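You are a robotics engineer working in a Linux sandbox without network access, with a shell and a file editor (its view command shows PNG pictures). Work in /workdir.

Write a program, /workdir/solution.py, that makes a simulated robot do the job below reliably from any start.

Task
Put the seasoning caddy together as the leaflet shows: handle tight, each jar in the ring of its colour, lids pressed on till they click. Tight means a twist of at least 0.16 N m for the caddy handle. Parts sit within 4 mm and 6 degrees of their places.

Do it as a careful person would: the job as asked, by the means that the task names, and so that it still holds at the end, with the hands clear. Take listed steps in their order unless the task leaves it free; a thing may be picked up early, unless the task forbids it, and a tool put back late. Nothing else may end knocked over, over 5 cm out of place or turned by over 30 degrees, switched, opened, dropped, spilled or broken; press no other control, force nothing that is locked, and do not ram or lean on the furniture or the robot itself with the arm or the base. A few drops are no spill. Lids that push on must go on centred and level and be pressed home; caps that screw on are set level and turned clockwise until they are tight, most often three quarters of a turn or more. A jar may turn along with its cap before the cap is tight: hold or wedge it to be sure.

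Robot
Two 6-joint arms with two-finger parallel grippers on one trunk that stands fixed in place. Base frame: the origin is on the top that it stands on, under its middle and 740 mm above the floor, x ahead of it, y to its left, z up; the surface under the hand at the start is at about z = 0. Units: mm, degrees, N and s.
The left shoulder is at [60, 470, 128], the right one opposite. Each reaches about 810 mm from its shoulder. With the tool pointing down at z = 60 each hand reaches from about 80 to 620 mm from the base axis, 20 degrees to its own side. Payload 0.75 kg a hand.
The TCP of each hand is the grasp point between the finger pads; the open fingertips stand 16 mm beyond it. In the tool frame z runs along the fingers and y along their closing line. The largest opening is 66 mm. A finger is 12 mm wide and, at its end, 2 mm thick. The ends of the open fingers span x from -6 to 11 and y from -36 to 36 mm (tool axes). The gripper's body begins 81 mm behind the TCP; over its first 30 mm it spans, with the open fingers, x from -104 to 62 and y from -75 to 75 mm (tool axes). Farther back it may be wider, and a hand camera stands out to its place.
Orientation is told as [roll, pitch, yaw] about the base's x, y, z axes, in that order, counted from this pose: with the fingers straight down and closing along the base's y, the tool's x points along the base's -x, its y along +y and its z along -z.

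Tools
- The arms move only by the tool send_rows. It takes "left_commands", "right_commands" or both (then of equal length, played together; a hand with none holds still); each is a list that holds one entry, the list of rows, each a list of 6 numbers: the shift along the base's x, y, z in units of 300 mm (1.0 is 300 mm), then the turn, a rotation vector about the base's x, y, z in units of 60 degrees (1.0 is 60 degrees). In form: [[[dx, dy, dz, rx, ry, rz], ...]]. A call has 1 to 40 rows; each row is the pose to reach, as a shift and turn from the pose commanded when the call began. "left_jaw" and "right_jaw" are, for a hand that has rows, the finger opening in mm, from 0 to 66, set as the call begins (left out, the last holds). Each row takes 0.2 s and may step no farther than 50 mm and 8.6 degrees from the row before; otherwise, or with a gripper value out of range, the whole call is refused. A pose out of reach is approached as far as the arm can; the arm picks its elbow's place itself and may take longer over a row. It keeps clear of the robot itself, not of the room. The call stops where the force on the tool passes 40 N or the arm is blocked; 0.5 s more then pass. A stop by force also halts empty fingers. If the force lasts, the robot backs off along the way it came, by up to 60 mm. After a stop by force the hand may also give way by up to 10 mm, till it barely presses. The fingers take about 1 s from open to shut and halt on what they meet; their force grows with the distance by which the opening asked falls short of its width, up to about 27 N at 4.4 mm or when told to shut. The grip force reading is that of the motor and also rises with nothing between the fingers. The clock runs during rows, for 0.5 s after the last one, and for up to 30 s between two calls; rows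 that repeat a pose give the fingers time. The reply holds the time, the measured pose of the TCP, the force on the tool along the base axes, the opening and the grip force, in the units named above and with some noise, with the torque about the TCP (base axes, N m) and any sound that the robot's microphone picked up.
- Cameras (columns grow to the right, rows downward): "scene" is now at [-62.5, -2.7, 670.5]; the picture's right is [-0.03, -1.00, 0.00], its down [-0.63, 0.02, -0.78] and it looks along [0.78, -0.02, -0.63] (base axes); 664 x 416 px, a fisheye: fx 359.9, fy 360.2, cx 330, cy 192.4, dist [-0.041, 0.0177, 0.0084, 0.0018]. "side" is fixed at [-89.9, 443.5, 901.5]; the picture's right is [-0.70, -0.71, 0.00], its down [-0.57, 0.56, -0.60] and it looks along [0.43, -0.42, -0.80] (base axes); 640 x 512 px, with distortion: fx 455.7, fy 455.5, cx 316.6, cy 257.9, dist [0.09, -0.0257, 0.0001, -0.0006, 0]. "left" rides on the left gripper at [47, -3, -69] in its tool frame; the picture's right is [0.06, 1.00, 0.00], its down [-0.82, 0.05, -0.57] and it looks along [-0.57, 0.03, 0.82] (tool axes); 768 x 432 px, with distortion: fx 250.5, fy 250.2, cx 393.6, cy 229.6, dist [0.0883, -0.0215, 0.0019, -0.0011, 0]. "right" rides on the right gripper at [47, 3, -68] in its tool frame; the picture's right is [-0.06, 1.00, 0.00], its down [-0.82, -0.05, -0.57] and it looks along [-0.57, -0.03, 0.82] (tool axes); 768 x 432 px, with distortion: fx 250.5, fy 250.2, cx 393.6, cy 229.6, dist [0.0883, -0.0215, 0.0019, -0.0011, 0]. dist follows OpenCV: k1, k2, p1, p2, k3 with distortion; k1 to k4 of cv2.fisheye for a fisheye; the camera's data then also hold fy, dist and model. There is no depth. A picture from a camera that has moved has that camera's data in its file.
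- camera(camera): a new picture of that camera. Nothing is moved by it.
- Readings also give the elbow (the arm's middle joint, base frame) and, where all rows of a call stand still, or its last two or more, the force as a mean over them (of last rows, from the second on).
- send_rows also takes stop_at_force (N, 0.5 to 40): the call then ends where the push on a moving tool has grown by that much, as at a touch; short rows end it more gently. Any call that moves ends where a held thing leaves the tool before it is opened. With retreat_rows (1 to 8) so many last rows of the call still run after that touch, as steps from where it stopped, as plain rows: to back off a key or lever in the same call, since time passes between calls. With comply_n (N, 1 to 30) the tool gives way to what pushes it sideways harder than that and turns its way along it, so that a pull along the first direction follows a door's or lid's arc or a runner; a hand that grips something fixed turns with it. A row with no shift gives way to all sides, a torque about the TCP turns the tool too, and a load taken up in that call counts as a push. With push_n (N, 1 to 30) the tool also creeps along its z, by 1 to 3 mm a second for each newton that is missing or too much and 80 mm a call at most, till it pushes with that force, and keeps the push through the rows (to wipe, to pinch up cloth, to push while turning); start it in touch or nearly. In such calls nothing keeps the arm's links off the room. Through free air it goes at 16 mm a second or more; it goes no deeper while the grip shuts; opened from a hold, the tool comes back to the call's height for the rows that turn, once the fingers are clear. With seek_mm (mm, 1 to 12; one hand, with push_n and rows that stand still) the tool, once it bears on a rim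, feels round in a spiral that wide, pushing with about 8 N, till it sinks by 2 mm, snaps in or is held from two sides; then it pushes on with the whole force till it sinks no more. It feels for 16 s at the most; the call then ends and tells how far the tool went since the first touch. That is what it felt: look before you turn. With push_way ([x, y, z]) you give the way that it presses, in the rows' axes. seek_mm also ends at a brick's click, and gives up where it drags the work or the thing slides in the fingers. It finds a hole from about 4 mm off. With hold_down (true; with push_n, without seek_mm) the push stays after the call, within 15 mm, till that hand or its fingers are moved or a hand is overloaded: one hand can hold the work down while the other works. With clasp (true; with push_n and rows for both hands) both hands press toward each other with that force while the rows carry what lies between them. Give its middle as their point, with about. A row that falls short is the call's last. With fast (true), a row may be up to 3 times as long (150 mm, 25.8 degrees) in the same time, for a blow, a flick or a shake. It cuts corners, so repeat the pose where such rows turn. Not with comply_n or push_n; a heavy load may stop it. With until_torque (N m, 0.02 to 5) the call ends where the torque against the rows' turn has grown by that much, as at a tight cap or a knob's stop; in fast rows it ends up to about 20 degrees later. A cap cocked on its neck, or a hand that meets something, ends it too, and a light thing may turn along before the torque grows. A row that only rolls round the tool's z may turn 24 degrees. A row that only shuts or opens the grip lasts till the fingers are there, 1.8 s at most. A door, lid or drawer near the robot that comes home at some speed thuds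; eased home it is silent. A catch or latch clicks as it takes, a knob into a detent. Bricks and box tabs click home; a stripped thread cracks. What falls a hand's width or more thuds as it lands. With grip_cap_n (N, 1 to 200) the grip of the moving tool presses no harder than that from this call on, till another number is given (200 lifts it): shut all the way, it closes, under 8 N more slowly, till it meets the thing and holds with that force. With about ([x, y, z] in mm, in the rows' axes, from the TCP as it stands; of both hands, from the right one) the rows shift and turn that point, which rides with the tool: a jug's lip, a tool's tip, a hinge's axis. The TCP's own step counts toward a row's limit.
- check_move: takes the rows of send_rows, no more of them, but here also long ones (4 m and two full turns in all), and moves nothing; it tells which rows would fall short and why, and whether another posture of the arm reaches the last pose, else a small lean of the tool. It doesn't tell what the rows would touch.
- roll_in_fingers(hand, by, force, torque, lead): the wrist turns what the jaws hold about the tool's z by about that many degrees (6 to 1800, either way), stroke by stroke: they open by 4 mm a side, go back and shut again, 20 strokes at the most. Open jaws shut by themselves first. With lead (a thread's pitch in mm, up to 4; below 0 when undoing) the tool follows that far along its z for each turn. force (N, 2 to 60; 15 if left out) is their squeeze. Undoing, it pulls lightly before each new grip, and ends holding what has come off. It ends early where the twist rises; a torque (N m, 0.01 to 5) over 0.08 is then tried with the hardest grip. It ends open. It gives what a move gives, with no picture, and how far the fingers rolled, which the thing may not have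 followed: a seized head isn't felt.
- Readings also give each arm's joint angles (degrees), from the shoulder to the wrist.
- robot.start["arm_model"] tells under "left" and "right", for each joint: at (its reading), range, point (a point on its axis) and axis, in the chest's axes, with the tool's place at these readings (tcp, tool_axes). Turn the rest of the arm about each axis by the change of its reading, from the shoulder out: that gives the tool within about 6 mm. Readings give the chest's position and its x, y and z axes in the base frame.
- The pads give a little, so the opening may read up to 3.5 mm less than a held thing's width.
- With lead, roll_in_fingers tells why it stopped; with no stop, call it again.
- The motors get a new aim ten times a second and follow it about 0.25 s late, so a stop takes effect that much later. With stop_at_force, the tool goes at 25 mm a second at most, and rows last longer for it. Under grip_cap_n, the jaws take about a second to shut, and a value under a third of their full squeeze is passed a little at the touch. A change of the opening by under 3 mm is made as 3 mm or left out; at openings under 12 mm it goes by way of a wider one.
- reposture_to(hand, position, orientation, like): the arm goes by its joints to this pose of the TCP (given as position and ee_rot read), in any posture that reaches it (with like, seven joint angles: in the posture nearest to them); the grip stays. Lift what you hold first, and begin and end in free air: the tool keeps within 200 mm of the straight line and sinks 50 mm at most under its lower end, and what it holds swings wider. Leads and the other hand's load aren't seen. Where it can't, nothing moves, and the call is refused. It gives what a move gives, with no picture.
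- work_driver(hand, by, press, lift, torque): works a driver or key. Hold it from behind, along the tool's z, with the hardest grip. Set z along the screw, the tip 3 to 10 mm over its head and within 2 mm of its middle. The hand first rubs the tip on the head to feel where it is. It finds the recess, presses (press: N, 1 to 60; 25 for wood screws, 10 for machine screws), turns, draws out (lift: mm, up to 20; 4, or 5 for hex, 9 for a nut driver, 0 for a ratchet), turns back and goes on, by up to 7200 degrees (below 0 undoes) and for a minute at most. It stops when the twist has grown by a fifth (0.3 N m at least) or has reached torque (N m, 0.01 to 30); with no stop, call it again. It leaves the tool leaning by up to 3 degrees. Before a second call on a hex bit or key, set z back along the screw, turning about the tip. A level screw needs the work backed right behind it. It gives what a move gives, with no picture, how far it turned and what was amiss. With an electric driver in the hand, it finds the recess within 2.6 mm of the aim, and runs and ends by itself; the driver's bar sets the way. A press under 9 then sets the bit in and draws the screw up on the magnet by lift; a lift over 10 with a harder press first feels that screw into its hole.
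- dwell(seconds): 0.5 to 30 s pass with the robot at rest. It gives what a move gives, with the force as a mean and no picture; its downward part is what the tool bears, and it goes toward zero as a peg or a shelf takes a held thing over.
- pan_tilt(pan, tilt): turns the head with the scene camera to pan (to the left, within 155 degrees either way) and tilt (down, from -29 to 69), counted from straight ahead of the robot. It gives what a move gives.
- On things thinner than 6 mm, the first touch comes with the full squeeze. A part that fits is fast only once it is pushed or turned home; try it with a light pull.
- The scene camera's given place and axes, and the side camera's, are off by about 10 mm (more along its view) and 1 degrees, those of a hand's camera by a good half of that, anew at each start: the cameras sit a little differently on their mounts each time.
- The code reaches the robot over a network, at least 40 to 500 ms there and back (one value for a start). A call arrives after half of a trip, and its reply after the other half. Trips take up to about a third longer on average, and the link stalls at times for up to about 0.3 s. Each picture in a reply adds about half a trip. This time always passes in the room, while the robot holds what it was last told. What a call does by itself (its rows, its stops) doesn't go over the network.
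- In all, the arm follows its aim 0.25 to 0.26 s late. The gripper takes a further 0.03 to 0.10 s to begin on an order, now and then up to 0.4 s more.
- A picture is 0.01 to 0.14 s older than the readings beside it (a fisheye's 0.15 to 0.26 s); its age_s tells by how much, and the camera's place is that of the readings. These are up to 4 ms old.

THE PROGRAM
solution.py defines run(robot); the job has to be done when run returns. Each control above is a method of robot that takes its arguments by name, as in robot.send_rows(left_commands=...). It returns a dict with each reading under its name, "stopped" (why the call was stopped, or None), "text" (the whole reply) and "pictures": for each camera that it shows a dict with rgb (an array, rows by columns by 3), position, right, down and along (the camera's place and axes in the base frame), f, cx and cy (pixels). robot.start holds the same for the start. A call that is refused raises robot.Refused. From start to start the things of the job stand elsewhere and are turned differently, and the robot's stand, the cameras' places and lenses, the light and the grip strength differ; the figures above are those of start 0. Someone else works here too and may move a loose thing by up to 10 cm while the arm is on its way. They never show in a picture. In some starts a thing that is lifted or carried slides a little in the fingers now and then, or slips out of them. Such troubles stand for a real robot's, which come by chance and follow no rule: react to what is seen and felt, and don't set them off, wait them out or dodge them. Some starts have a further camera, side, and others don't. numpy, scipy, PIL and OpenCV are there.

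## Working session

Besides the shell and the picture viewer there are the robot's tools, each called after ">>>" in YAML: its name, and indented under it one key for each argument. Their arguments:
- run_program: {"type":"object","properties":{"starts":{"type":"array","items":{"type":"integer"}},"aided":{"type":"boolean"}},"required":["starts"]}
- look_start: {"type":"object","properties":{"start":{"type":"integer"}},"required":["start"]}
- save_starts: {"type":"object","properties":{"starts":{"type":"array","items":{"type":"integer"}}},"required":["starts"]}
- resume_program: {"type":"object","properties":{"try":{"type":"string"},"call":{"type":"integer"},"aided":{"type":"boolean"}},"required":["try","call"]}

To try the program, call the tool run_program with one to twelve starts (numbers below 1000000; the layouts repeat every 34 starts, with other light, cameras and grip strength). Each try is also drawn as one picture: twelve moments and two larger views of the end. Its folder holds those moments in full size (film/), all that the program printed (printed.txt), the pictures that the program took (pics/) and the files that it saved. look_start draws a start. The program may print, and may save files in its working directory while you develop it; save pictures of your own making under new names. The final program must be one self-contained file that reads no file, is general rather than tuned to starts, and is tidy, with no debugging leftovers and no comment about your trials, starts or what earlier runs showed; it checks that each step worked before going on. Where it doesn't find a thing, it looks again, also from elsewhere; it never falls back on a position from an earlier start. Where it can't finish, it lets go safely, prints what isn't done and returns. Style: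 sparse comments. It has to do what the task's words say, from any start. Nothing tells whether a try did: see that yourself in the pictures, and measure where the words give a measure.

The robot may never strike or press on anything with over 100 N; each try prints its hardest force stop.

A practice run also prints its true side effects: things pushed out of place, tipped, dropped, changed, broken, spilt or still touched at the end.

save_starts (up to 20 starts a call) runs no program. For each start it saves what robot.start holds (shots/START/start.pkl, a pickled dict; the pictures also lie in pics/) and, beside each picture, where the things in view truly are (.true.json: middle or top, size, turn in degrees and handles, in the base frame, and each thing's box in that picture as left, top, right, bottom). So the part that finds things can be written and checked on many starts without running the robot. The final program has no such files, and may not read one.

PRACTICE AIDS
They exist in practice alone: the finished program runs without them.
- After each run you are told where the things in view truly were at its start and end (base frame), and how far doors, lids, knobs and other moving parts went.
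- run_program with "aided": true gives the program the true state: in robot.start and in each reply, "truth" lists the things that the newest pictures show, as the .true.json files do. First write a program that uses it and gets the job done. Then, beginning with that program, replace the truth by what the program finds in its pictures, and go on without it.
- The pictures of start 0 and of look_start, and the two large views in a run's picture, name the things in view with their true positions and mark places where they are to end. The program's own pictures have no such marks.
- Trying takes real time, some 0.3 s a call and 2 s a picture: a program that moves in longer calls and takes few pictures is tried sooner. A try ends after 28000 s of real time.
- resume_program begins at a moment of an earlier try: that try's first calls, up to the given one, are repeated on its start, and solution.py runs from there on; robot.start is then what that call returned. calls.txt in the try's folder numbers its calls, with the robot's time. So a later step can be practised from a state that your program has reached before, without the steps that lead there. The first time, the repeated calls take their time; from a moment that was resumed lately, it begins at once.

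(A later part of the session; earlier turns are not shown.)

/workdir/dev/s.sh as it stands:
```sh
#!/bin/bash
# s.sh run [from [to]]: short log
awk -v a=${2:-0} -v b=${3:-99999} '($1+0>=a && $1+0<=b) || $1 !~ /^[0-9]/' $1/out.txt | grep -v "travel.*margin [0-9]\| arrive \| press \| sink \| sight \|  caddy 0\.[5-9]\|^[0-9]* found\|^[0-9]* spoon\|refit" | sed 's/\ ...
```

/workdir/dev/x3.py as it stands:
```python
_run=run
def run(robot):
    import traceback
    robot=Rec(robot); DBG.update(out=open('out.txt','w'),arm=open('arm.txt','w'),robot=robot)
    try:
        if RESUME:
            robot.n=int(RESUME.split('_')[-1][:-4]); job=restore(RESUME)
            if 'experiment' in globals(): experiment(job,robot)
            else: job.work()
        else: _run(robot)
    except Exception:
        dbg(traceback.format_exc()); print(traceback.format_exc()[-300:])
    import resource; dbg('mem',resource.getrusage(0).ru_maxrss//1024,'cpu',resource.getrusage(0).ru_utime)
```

```bash
cd /workdir; W=170 dev/s.sh runs/023_start5 | grep -v closed | head -70
```

```text
463 plan lid [247 -466 23.6] 0.99 right hold 4 cost 0.00 0.00 0.00 to [256 -175 80.8] 0.00 True
465 spot lid 0.73 [0 -0.6 1 0.7 0.7 -0.1] T[-3.8 -3.5 1.6] tilt 0/0
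473 load 17.10 0.69 85 [-0.1 -0.2 -0.6 -0.1 0.8 0] 0.68 85 [-0.1 -0.2 -0.6 -0.2 0.9 0] T[0.5 -4.2 1.6] tilt 1/1
479 probe [0 0] [0.3 0.1 -2.7]
483 snap [-1.7 -2.7 20.7]
487 spot lid 0.65 [0.5 0.4 0 0 0 0] T[0.5 -4.1 2.7] tilt 0/0
487 PUT lid True 946.00
487 plan lid [253 -279 23.6] 1.20 right hold 4 cost 0.00 0.00 0.00 to [339 -179 81.1] 0.00 True
489 spot lid 0.06 [-9.2 2 0 0.5 1.1 0.1] T[-5.8 48.8 0.6] tilt 0/0
489 RETRY the lid is not where it was thought to be
497 plan lid [248 -329 23.3] 0.02 right hold 4 cost 0.00 0.00 0.00 to [339 -179 81.1] 0.00 True
499 spot lid 0.71 [-0.1 -0.4 1 0 0 0] T[-2.2 -3.7 1.4] tilt 0/0
507 load 17.10 0.61 83 [0.3 -0.4 0 -0.1 -1.4 0] 0.60 83 [0.3 -0.3 0 0 -1.6 0] T[0.6 -4.5 1.1] tilt 2/0
514 probe [0 0] [1 0.7 -3.9]
519 snap [-1.4 -3.4 20.2]
523 spot lid 0.65 [0.4 -0.1 -0.5 0 0 0.1] T[0.1 -5.5 2.8] tilt 0/0
523 PUT lid True 999.00
523 plan spoon [418 -385 64.5] 0.13 right hold 13 cost 0.00 0.00 0.00 to [226 -130 25.8] 0.00 True
525 spot spoon 0.51 [-0.4 -1.4 0 -0.6 0.3 2.1] T[-2.4 -5.8 -0.5] tilt 1/0 yaw -0.1
532 load 6.70 0.66 29 [-0.5 -0.3 0.1 -0.3 -0.6 0.6] 0.67 30 [-0.6 -0.1 2 -0.6 4.9 -0.8] T[0.5 -3.3 -0.1] tilt 1/1 yaw -1
544 probe [0 0] [0.2 0.2 -31.3]
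548 spot spoon 0.41 [-2.1 8 0 -0.9 1.3 -4.1] T[0.7 6.4 7.6] tilt 2/0 yaw -5.5
548 PUT spoon False 1035.00
548 plan spoon [417 -455 64.4] 0.22 right hold 13 cost 0.00 0.00 0.00 to [296 -209 25.6] 0.01 True
550 spot spoon 0.58 [-0.1 -0.9 0 -0.6 -0.2 1.9] T[-3.5 -5.6 -0.6] tilt 0/0 yaw 0.3
558 load 6.40 0.73 25 [0.4 -0.2 0.5 -0.5 1.2 1.8] 0.52 28 [1.3 -0.1 0.7 0.3 8.4 -0.2] T[1.4 -3.9 0.6] tilt 1/0 yaw -1.9
571 probe [0 0] [-0.6 -0.5 -32.2]
575 spot spoon 0.33 [-3.3 -1.3 0 -0.6 0.4 0] T[-2.4 -4.2 7.6] tilt 1/0 yaw -2.5
575 PUT spoon True 1074.30
575 plan spoon [418 -315 64.8] 0.45 right hold 4 cost 0.00 0.00 0.00 to [374 -139 25.6] 0.02 True
578 spot spoon 0.29 [-5.9 -1.4 0 -0.1 0.5 1.3] T[-6.1 -6.6 -0.2] tilt 1/0 yaw 0.6
587 load 6.40 0.55 23 [0.9 0.1 0.5 0.6 0.6 0.3] 0.36 33 [-3.6 -0.3 9.2 0.2 15.6 -0.1] T[0.3 -5.2 0.5] tilt 1/1 yaw -0.7
600 probe [0 0] [-0.9 1.6 -31.2]
604 spot spoon 0.42 [1.7 10.4 0 0.4 -1.1 0.1] T[1.7 5.6 7.9] tilt 1/0 yaw -1.3
604 PUT spoon False 1123.80
604 plan spoon [416 -525 64.7] 0.84 right hold 4 cost 0.00 0.00 0.00 to [374 -139 25.9] 0.03 True
606 spot spoon 0.37 [-1.1 2.4 0 -0.8 -0.4 -4] T[-3.8 -1.8 -0.4] tilt 0/0 yaw -5.9
613 load 6.70 0.30 26 [0 0.2 0 0.3 1 -0.5] 0.32 28 [4.7 -0.2 -11.1 0.3 5.8 -0.4] T[-0.4 -7.4 0.9] tilt 1/4 yaw -3.3
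618 probe [0 0] [0.4 0 0.4]
625 probe [-1 0] [-0.4 0.3 3.2]
631 probe [-0.5 -1] [0.7 0.2 3.2]
636 probe [-0.5 -1.5] [0.5 -0.9 3.2]
639 load 6.70 0.54 28 [-0.3 -0.1 -0.5 -0.1 3.3 -1.2] 0.49 39 [-11.1 0.2 6.3 -0.2 14 -3.4] alt T[0 1 -5.6] tilt 14/12 yaw -1.9
647 probe [-1.5 -0.5] [1.6 2.5 -3]
655 probe [-1.5 -0.5] [-0.9 1.4 -3.5]
662 probe [-1.5 -1] [-0.8 1 -4.1]
669 probe [-1.5 -1] [-0.5 6.1 -5.9]
672 load 6.70 0.48 42 [-0.5 0.9 -0.2 0 0.5 4.9] 0.39 53 [-1.6 -0.2 -4.2 0.7 18.2 1.6] T[0.9 8.1 -5] tilt 1/18 yaw 2.9
680 probe [-1.5 -1] [-0.8 6.5 -8.2]
689 probe [-1.5 -1] [-1.2 6.1 -10.9]
693 spot spoon 0.47 [-0.4 -1.9 0 0.6 -0.6 -7.4] T[2.3 -10.9 8] tilt 1/6 yaw 37.2
693 PUT spoon True 1252.30
693 plan spoon [375 -129 80.9] 1.19 right hold 4 cost 0.02 0.02 0.00 to [305 -61.6 26] 0.25 True
695 spot spoon 0.33 [5.5 5 0 0.4 -0.1 -0.1] T[9.1 6.3 7.9] tilt 1/6 yaw 44.6
699 RETRY the fingers missed the spoon
707 plan spoon [226 -122 80.6] 1.61 right hold 13 cost 0.03 0.03 0.00 to [305 -61.6 26] 0.25 True
709 spot spoon 0.55 [0.9 -9.5 0 0.7 -1.5 1.6] T[0.2 -3.7 7.6] tilt 0/0 yaw -4
717 load 5.80 0.50 22 [0.2 -0.3 0.3 1.3 0 -0.3] 0.54 30 [2.6 -0.4 6.6 -0.4 5.1 -1.5] T[-0.9 -4.1 7.1] tilt 2/3 yaw 0.4
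724 probe [0 0] [0.7 1.7 6.8]
731 probe [0 0] [0.3 1.7 6.7]
738 probe [0 -0.5] [0.2 1 6.8]
743 probe [0 -0.5] [0.9 1.9 6.8]
746 load 5.80 0.63 21 [0.9 0 0.6 1.3 0.4 -1.1] 0.76 22 [-2.5 -0.1 9.5 1.6 3.2 -0.6] alt T[1.3 -4.3 -2.3] tilt 4/2 yaw 0.5
752 probe [0 -0.5] [1.8 0.3 -3.6]
758 probe [-0.5 -0.5] [0.7 1.1 -4]
767 probe [-0.5 -0.5] [1.3 1.1 -4]
776 probe [-0.5 -0.5] [0.5 -0.7 -3.9]
779 load 5.80 0.67 24 [0.5 -0.2 -0.2 0.3 1.9 0.4] 0.45 28 [-1.7 -0.5 3.6 0.3 7.3 1.1] T[1.3 -4.4 -2.7] tilt 2/1 yaw 0.2
779 caddy 0.41 50 [-0.2 -1.9 -0.1 0 0 -0.1] 0.37 63 [-3 3.2 0.1 0 0 -1.8] T[0.1 -4.8 1.5] tilt 1/0 yaw -0.6
787 probe [-1 -0.5] [-1.7 -2.8 -2.9]
```

```bash
cd /workdir && ls && wc -l src/* && cat build.py
```

```text
build.py
dev
mk.py
pics
runs
shots
solution.py
src
start0
view
  120 src/a_geom.py
  204 src/b_arm.py
  202 src/c_view.py
  160 src/d_shapes.py
   61 src/e_rig.py
   42 src/f_room.py
  112 src/g_cell.py
  148 src/h_find.py
  207 src/i_scout.py
  279 src/j_hands.py
  118 src/k_job.py
 1653 total
# build.py final | build.py dbg [runs/X/ck_N.pkl [dev/experiment.py]]
import glob,sys,re
src=''.join(open(f).read() for f in sorted(glob.glob('/workdir/src/[a-z]_*.py')))
dbg=open('/workdir/dev/dbg.py').read()
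open('/workdir/dev/lib.py','w').write(src+'\n'+dbg)
if len(sys.argv)>1:
    if sys.argv[1]=='final': src=''.join(l for l in src.splitlines(True) if not l.rstrip().endswith('#DBG'))
    else:
        src+='\n'+dbg+'\nimport sys; sys.path.insert(0,"/workdir/dev")\nfrom rec import Rec\nRESUME=%r\n'%('/workdir/'+sys.argv[2] if len(sys.argv)>2 and sys.argv[2]!='-' else None)
        src+=open('/workdir/dev/x3.py').read()+(open(sys.argv[3]).read() if len(sys.argv)>3 else '')
    compile(src,'solution.py','exec')
    open('/workdir/solution.py','w').write(src.rstrip()+'\n')
```

```bash
cd /workdir && cat src/j_hands*
```

```text
# ---------------------------------------------------------------- taking and putting

class Grip:
    """How a kind of thing is held: a point of it lies between the pads at some depth of the fingers."""

    def __init__(self, point, depth, width, opening, pitches, frames=None, foot=((0, 0, 0),)):
        self.width, self.opening, self.foot = width, opening, foot
        self.pad = np.array([3.0, 0, depth])
        holds = pose(tool_turn(0, np.array(pitches, float)), point) @ flat(*-self.pad)
        self.holds = holds if frames is None else np.concatenate([frame @ holds for frame in frames])
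        self.turns = pose(spin(2, np.arange(0, 360, 15) if frames is None else np.zeros(1)))


STEEP, FLAT = np.arange(-30, 31, 7.5), np.r_[np.arange(-90, -37, 7.5), np.arange(37.5, 91, 7.5)]
GRIPS = {
    SPACER: Grip((0, 0, 15), 12, 16, 36, np.r_[STEEP, FLAT]),
    HANDLE: Grip((0, 0, 32), 12, 12, 46, FLAT),
    JAR: Grip((0, 0, 52), 8, 52, 66, STEEP),
    LID: Grip((0, 0, 19.5), 11.5, 17.6, 40, STEEP),
    SPOON: Grip((0, 0, 85), 8, 9, 30, STEEP, [flat(0, 0, 0, a) for a in (90, -90)]),
    PLATE: Grip((0, 0, -3), 10, 30, 52, STEEP, [flat(*42 * side, 0, bearing(side) + a) for side in SIDES for a in (0, 180)], np.c_[PINS, np.zeros(4)]),
}
GRIPS[SPACER].turns = np.concatenate([GRIPS[SPACER].turns, pose(spin(1, 180), 26 * UP) @ GRIPS[SPACER].turns])
HOVER = 50.0


class Seat:
    """A place for a thing on another, or on the table. The thing enters it from some height on, if it is within the play."""

    def __init__(self, on, local, entry=0.0, play=1.5, colour=None, final=True):
        self.on, self.local, self.entry, self.play = on, local, entry, play
        self.colour, self.final, self.thing = colour, final, None

    @property
    def pose(self):
        return self.on.pose @ self.local if self.on else self.local


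def squared_up(kind, M):
    """The pose of a round thing that leans, turned on its axis so that its y is level."""
    if kind in (PLATE, SPOON) or not 3 < lean_of(M) < 177:
        return M
    return pose(spin(2, bearing(M[:3, 2])) @ spin(1, lean_of(M)), M[:3, 3])


def next_probe(misses, play):
    """The likeliest offset of a hole, given the offsets at which it was missed."""
    spots = grid(6, 0.5)
    odds = (1 + (norm(spots) / 2) ** 2) ** -2
    for miss in misses:
        odds *= 1 - 0.9 / (1 + (norm(spots - miss) / play) ** 4)
    return spots[np.argmax(odds @ (1 / (1 + (norm(spots[:, None] - spots) / play) ** 4)))]


class Planner(Scout):
    """Chooses arms, holds and places to set things down in between."""

    def costs(self, arm, kind, M, without, holds=None, rise=HOVER):
        """What each hold costs at each turn of a thing at this pose; infinite where it can't be had."""
        grip = GRIPS[kind]
        T = M @ grip.turns @ (grip.holds if holds is None else holds)[:, None]
        shape, T = T.shape[:2], T.reshape(-1, 4, 4)
        slack = np.minimum(arm.slack(T), arm.slack(shifted(T, rise * UP)) + 6)
        tilt, heel = 180 - lean_of(T), np.degrees(np.arcsin(np.abs(T[:, 2, 1]).clip(0, 1)))
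        cost, fit = np.full(len(T), np.inf), (slack > 1) & (tilt < 61) & (heel < 30)
        if fit.any():
            T, balls = T[fit], hand_balls(grip.opening)
            room = [self.room(arm, shifted(T, z * UP), balls, without) for z in (0, 6, 22, rise)]
            own = np.min([clearance(arm, shifted(T, z * UP), balls, [Thing(kind, M)]) for z in (3, 15, 30)], 0) if kind is not PLATE else 9
            free = np.minimum(np.min(room[1:], 0), own + 4)
            cost[fit] = np.where((room[0] > -0.5) & (free > 2), 0.25 * np.maximum(8 - free, 0) ** 2, np.inf)
        cost += 0.02 * np.maximum(18 - slack, 0) ** 2 + (tilt / 20) ** 2 + (heel / 8) ** 2
        return cost.reshape(shape)

    def take_costs(self, thing):
        M = squared_up(thing.kind, thing.pose)
        return np.array([self.costs(arm, thing.kind, M, [thing]).min(1) for arm in self.arms])

    def put_costs(self, kind, seat, without=()):
        return np.array([self.costs(arm, kind, seat.pose, without, rise=max(seat.entry + 25, 40)).min(1) for arm in self.arms])

    def free_spots(self, thing, r, near, count):
        """Level places on the table or a mat with this much room around, the handiest to some points first."""
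        spots = patch((110, 500), (-420, 420), 15)
        others = [other for other in self.things if other is not thing]
        raised = gaps(self.all_of(MAT, RACK), spots[:, None] + circle(r + 8, 5, gap=10)[:, :3]) < 0
        spots[:, 2] = MAT_TOP * raised.all(1)
        low = np.min(gaps(others, spots[:, None] + np.vstack([circle(r + 14, 7, gap=8), circle(r / 2, 7)])[:, :3]), 1)
        cost = sum(np.maximum(norm(spots[:, :2] - point[:2]) - 400, 0) ** 2 for point in near) / 100
        cost += 4 * np.maximum(60 - gaps(others, spots + 60 * UP, 90.0), 0) + 0.05 * norm(spots - self.base.pose[:3, 3])
        cost[(raised.any(1) != raised.all(1)) | (low < 6)] = np.inf
        best = []
        while len(best) < count and np.isfinite(cost.min()):
            best.append(flat(*spots[cost.argmin()]))
            cost[norm(spots - spots[cost.argmin()]) < 50] = np.inf
        return best

    def spare_seats(self, thing, near):
        """Places where a thing can be set down for a while."""
        kind = thing.kind
        if kind is PLATE:
            return [Seat(None, thing.pose @ flat(0, 0, 0, a), final=False) for a in (0, 90, 180, 270)] + [
                Seat(self.base, flat(0, 0, PLATE_TOP, a), 10, final=False) for a in (90, 180, 270)]
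        if kind is SPOON:
            seats = [Seat(self.plate, flat(*hole, -SPOON_DEPTH, bearing(hole) + a), SPOON_DEPTH, 1.0, final=False) for hole in SPOON_HOLES for a in (0, 180)]
            return [seat for seat in seats if all(norm(seat.pose[:3, 3] - spoon.pose[:3, 3]) > 20 for spoon in self.all_of(SPOON) if spoon is not thing)]
        poses = self.free_spots(thing, kind.high[0], near, 5) if kind is not HANDLE else []
        if kind is HANDLE or kind is SPACER and abs(thing.pose[2, 2]) < 0.7:
            poses += [spot @ laid(kind, a) for spot in self.free_spots(thing, kind.middle[2], near, 3) for a in range(0, 360, 45)]
        return [Seat(None, M, final=False) for M in poses]

    def plan(self, thing, seat):
        """The arm and hold to take a thing with, and where to put it: on its seat, or down for a better hold."""
        takes, puts = self.take_costs(thing), self.put_costs(thing.kind, seat, [thing])
        best = ((takes + puts).min(), takes + puts, seat)
        if 12 + takes.min() + puts.min() < best[0]:
            near = [self.arms[costs.min(1).argmin()].shoulder for costs in (takes, puts)]
            for spare in self.spare_seats(thing, near):
                between = self.put_costs(thing.kind, spare, [thing])
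                cost = 12 + (takes + between).min() + min((between + puts).min(), 100 + between.min())
                if cost < best[0]:
                    best = (cost, takes + between, spare)
        if not np.isfinite(best[0]):
            raise Retry("no hold on the " + thing.name + " gets it to its place")
        side, hold = np.unravel_index(best[1].argmin(), takes.shape)
        dbg('plan', thing.name, thing.middle, lean_of(thing.pose), self.arms[side].side, 'hold', hold, 'cost', best[0], takes.min(), puts.min(), 'to', best[2].pose[:3, 3], lean_of(best[2].pose), best[2].final)  #DBG
        return self.arms[side], GRIPS[thing.kind].holds[hold], best[2]

    def best_turn(self, arm, kind, M, hold, without, rise=HOVER):
        turns = GRIPS[kind].turns
        cost = self.costs(arm, kind, M, without, hold[None], rise)[0] + np.abs(arm.joints(M @ turns @ hold)[:, 5] - arm.q[5]) / 120
        if not np.isfinite(cost.min()):
            raise Retry("no free hold on the " + kind.name)
        return turns[cost.argmin()]


class Hands(Planner):
    """Takes things and puts them on their seats, guided by the hand's camera."""

    def spot(self, thing, view):
        """Corrects the pose of a thing from a close view."""
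        for other in self.all_of(JAR, LID, HANDLE, SPOON):
            if other is not thing and (thing.kind is PLATE or norm(other.middle - view.pose[:3, 3]) < norm(thing.middle - view.pose[:3, 3]) - 30):
                view.hide_thing(other.kind, other.pose)
        score, M = examine(thing.kind, [thing.pose], [view], 10)
        dbg('  spot', thing.name, score, apart(M, thing.pose), versus(thing.kind, M))  #DBG
        show(view, 'spot', (thing.kind.shape, M))  #DBG
        if score < 0.25:
            raise Retry("the " + thing.name + " is not where it was thought to be", thing)
        thing.pose = M

    def reach_for(self, arm, thing, hold):
        """Brings the open fingers around a thing; gives the pose that the hand is to have."""
        kind, grip = thing.kind, GRIPS[thing.kind]
        thing.pose = squared_up(kind, thing.pose)
        thing.pose = thing.pose @ self.best_turn(arm, kind, thing.pose, hold, [thing])
        self.travel(arm, shifted(thing.pose @ hold, HOVER * UP), grip.opening)
        self.spot(thing, self.shoot(arm))
        T = thing.pose @ hold
        arm.follow(np.array([shifted(T, z * UP) for z in (36, 24, 14)]))
        arm.arrive(shifted(T, 3.5 * UP), [grip.pad], 1.3, 3, 0.6)
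        arm.sink_to(T)
        return T

    @staticmethod
    def shut(arm, thing, width):
        arm.set_jaw(0)
        if abs(arm.width + 1.5 - width) > 4.5:
            raise Retry("the fingers missed the " + thing.name, thing)

    def take(self, arm, thing, hold):
        T, pad = self.reach_for(arm, thing, hold), flat(*GRIPS[thing.kind].pad)
        self.shut(arm, thing, GRIPS[thing.kind].width)
        dbg('  closed', arm.width, twist(inverse(T) @ arm.tool))  #DBG
        stray = twist(inverse(arm.tool @ pad) @ T @ pad) * [1, 0, 1, 0, 1, 0]
        arm.load, arm.grip = thing, pad @ untwist(stray) @ inverse(hold @ pad)
        arm.rise(HOVER)
        self.feel_load(arm)

    @staticmethod
    def feel_load(arm):
        thing = arm.load
        if arm.width < GRIPS[thing.kind].width - 6:
            arm.load = None
            raise Retry("the " + thing.name + " has slipped out of the fingers", thing)

    def check_load(self, arm, view, doubt):
        """Measures how the load sits in the fingers. In doubt, it may have slid or tipped by much."""
        self.feel_load(arm)
        kind, tool = arm.load.kind, arm.tool
        frame, M = tool @ flat(*GRIPS[kind].pad), tool @ arm.grip
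        tips = frame @ pose(spin(1, np.arange(-15, 16, 3))) @ inverse(frame) @ M
        slid = search(kind.shape, tips, [view], grid(12, 1.5)[:, [0, 2, 1]] @ tool[:3, :3].T, 1.2)[1]
        fits = [Fit(kind.shape, start, [view], [spread, 0.7, spread, 1, 2 * spread, 3], (4, 3, 2, 1.5), frame) for start, spread in ((M, 1), (slid, 2))]
        found = fits[int(fits[1].share * fits[1].count > (1.25 if doubt else 1.5) * fits[0].share * fits[0].count)].pose
        dbg('  load', arm.width, *[x for fit in fits for x in (fit.share, fit.count, twist(inverse(frame) @ fit.pose @ inverse(M) @ frame))], 'alt' * (found is not fits[0].pose), versus(kind, found))  #DBG
        show(view, 'load', (kind.shape, found))  #DBG
        arm.grip = inverse(tool) @ found
        view.hide_thing(kind, found)

    def check_caddy(self, view):
        """Corrects the pose of the caddy from a close view."""
        shown = self.plate if self.plate.done else self.base
        for other in self.all_of(SPACER, HANDLE, JAR, LID, SPOON):
            if other is not view.arm.load and norm(other.middle - shown.pose[:3, 3]) < 170 and (other.kind is not SPACER or shown is self.base):
                view.hide_thing(other.kind, other.pose)
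        moved = search(shown.kind.shape, [shown.pose @ flat(0, 0, 0, a) for a in (-4, -2, 0, 2, 4)], [view], grid(8, 1), 1.2)[1]
        fits = [Fit(shown.kind.shape, M, [view], [2, 2, 0.7, 0.15, 0.15, 0.7], (4, 3, 2, 1.5)) for M in (shown.pose, moved)]
        fit = fits[int(fits[1].share > fits[0].share + 0.12)]
        dbg('  caddy', *[x for fit in fits for x in (fit.share, fit.count, apart(fit.pose, shown.pose))], versus(shown.kind, fit.pose))  #DBG
        show(view, 'caddy', (shown.kind.shape, fit.pose))  #DBG
        if fit.count > 40 and fit.share < 0.3:
            raise Retry("the caddy is not where it was", self.base)
        if fit.count > 40:
            self.move_caddy(flat(*fit.pose[:3, 3], yaw_of(fit.pose)) @ inverse(shown.pose) @ self.base.pose)

    def put(self, arm, seat):
        """Feels for the seat with the load, and looks anew after every few misses."""
        thing, misses = arm.load, []
        turned = self.best_turn(arm, thing.kind, seat.pose, inverse(arm.grip), [thing], seat.entry + 25)
        for attempt in range(16):
            if attempt % 4 == 0:
                self.travel(arm, shifted(seat.pose @ turned @ inverse(arm.grip), (seat.entry + 22) * UP))
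                view = self.shoot(arm)
                self.check_load(arm, view, attempt > 0)
                if seat.on and thing is not self.plate:
                    self.check_caddy(view)
            T, foot = seat.pose @ turned @ inverse(arm.grip), carry(arm.grip @ inverse(turned), GRIPS[thing.kind].foot)
            aim = shifted(T, next_probe(misses, seat.play))
            arm.arrive(shifted(aim, (seat.entry + 4) * UP), foot, 0.6 * seat.play if seat.on else 3.0)
            touch = self.lower(arm, aim, seat.entry, 3.5 if thing.kind is JAR else 5.5)
            miss = np.mean(carry(touch, foot) - carry(T, foot), 0)
            dbg('   probe', aim[:2, 3] - T[:2, 3], miss - seat.entry * UP)  #DBG
            if not seat.on or miss[2] < max(seat.entry - 10, 3.5) and (thing.kind is not LID or self.press(arm)):
                return self.let_go(arm, seat, turned)
            misses.append(miss * [1, 1, 0])
            arm.rise(seat.entry + 8 - miss[2], learn=0.0)
        raise Retry("the " + thing.name + " doesn't go into its place", self.base)

    @staticmethod
    def lower(arm, home, entry, push):
        """Lowers the hand step by step, gently at the entry and at home, till the load bears; gives the pose of the first touch."""
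        high, idle, poses = entry + 4, arm.force[2], []
        lead = arm.tool[2, 3] - home[2, 3] - high
        while high > -10:
            high -= 3.5 if high > entry - 5 else np.clip(high - 2, 3.5, 9)
            arm.sink_to(shifted(home, high * UP))
            now = arm.tool[2, 3] - home[2, 3]
            poses.append(arm.tool)
            dbg('    sink', high, now, arm.force - idle * UP, (arm.tool - home)[:2, 3])  #DBG
            if arm.force[2] - idle > (push if now > 2 else 3.5) or now - high - lead > (7 if now > 2 else 4):
                break
        return next(T for T in poses if T[2, 3] < poses[-1][2, 3] + 1)

    @staticmethod
    def press(arm):
        """Presses ever harder; tells whether something has clicked in."""
        for _ in range(16):
            reply = arm.sink(3, pressing=True)
            dbg('    press', arm.tool[:3, 3], arm.force)  #DBG
            if "snap" in reply["text"] or "click" in reply["text"]:
                dbg('   snap', arm.force)  #DBG
                return True
            if reply["stopped"] or norm(arm.force) > 33:
                break
        return False

    def let_go(self, arm, seat, turned):
        thing = arm.load
        arm.relax()
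        arm.set_jaw(GRIPS[thing.kind].opening)
        arm.load, thing.pose = None, seat.pose @ turned
        arm.rise(HOVER)
        view = self.shoot(arm)
        self.spot(thing, view)
        if seat.final and norm(thing.middle - carry(seat.pose, thing.kind.middle)) < 6:
            seat.thing, thing.done = thing, True
```

```bash
cd /workdir && cat src/k_job*
```

```text
# ---------------------------------------------------------------- the job

TIGHT = 0.18  # N m, with a margin


class Job(Hands):
    def __init__(self, robot):
        super().__init__(robot)
        self.todo = None

    def fill(self, kind, seats):
        """Brings a thing of this kind to each seat, the hardest seat first."""
        faults = 0
        while any(not seat.thing for seat in seats):
            checkpoint(self)  #DBG
            try:
                self.find_all(kind)
                thing, seat = self.next_pair(kind, [seat for seat in seats if not seat.thing])
                arm, hold, stop = self.plan(thing, seat)
                if kind is PLATE and stop.on:
                    self.travel(arm, shifted(stop.pose @ hold, 60 * UP), 66)
                    self.check_caddy(self.shoot(arm))
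                self.take(arm, thing, hold)
                self.put(arm, stop)
                dbg('PUT', thing.name, thing.done, arm.clock)  #DBG
            except Retry as why:
                dbg('RETRY', why)  #DBG
                faults += 1
                if faults > 3:
                    raise GiveUp(str(why))
                self.recover(why.doubted)

    def next_pair(self, kind, seats):
        things = [thing for thing in self.all_of(kind) if not thing.done]
        takes = [self.take_costs(thing) for thing in things]
        pairs = []
        for seat in seats:
            puts = self.put_costs(kind, seat, things)
            options = [(min((take + puts).min(), 14 + take.min() + puts.min(), 999), i) for i, take in enumerate(takes)
                       if not seat.colour or things[i].colour == seat.colour]
            if options:
                cost, i = min(options)
                pairs.append((cost if cost < 999 else -1, things[i], seat))
        if not pairs:
            raise Retry("a " + kind.name + " is missing")
        return max(pairs, key=lambda pair: pair[0])[1:]

    def set_down(self, arm):
        """Puts the load on the handiest spare place."""
        thing = arm.load
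        seats = self.spare_seats(thing, [arm.shoulder])
        costs = [self.costs(arm, thing.kind, seat.pose, [thing], inverse(arm.grip)[None]).min() + 20 * bool(seat.on) for seat in seats]
        if not np.isfinite(min(costs, default=np.inf)):
            raise GiveUp("there is no room to set down the " + thing.name)
        self.put(arm, seats[np.argmin(costs)])

    def recover(self, doubted):
        for arm in self.arms:
            if arm.load:
                self.set_down(arm)
            elif not arm.parked:
                arm.set_jaw(max(arm.width, 30) + 10)
                arm.rise(40)
        if doubted in (self.plate, self.base):
            self.find_large(doubted)
        elif doubted:
            self.find_again(doubted)

    def tighten(self, handle):
        """Screws the handle down stroke by stroke, bearing on it so that the base stays, till the twist is high."""
        hold = pose(DOWNWARD, 86 * UP)
        arm = min(self.arms, key=lambda arm: self.costs(arm, HANDLE, handle.pose, [handle], hold[None]).min())
        self.reach_for(arm, handle, hold)
        arm.roll_to(-160)
        friction, twists = np.mean([arm.roll_to(angle) for angle in (-156, -152, -148, -144)]), [0.0]
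        for stroke in range(9):
            self.shut(arm, handle, 27.5)
            arm.sink(4)
            while arm.meant[5] < 130 and twists[-1] < TIGHT:
                if arm.roll_to(arm.meant[5] + 24) - friction > 0.8 * TIGHT:
                    twists.append(np.mean([arm.roll_to(arm.meant[5] + 3) for _ in range(4)]) - friction)
                    dbg('  twist', stroke, arm.q[5], friction, twists[-1])  #DBG
            arm.set_jaw(46)
            if twists[-1] >= TIGHT:
                break
            arm.sink(-3.3)
            arm.roll_to(-144)
        arm.rise(HOVER)
        handle.pose = self.base.pose @ flat(0, 0, PLATE_TOP)
        self.check_caddy(self.shoot(arm))
        return twists[-1]

    def steps(self):
        """The leaflet's steps: a kind of thing and its seats."""
        return [(SPACER, [Seat(self.base, flat(*pin, BOARD_TOP), 36) for pin in PINS]),
                (PLATE, [Seat(self.base, flat(0, 0, PLATE_TOP), 10, 1.2)]),
                (HANDLE, [Seat(self.base, flat(0, 0, PLATE_TOP + 4), 8, 1.3)]),
                (JAR, [Seat(self.plate, flat(*ring, BOARD_TOP - PLATE_TOP), 32, 1.5, colour) for colour, ring in self.rings.items()]),
                (LID, [Seat(jar, flat(0, 0, 63), 3.5) for jar in self.all_of(JAR)]),
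                (SPOON, [Seat(self.plate, flat(*hole, -SPOON_DEPTH, bearing(hole)), SPOON_DEPTH, 1.0) for hole in SPOON_HOLES])]

    def work(self):
        try:
            if not self.todo:
                self.take_stock()
                self.todo = self.steps()
            for kind, seats in self.todo:
                self.fill(kind, seats)
                if kind is HANDLE:
                    self.tighten(seats[0].thing)
        except (GiveUp, Retry) as why:
            print("Not finished:", why)
        for arm in self.arms:
            self.park(arm)


def run(robot):
    Job(robot).work()
```

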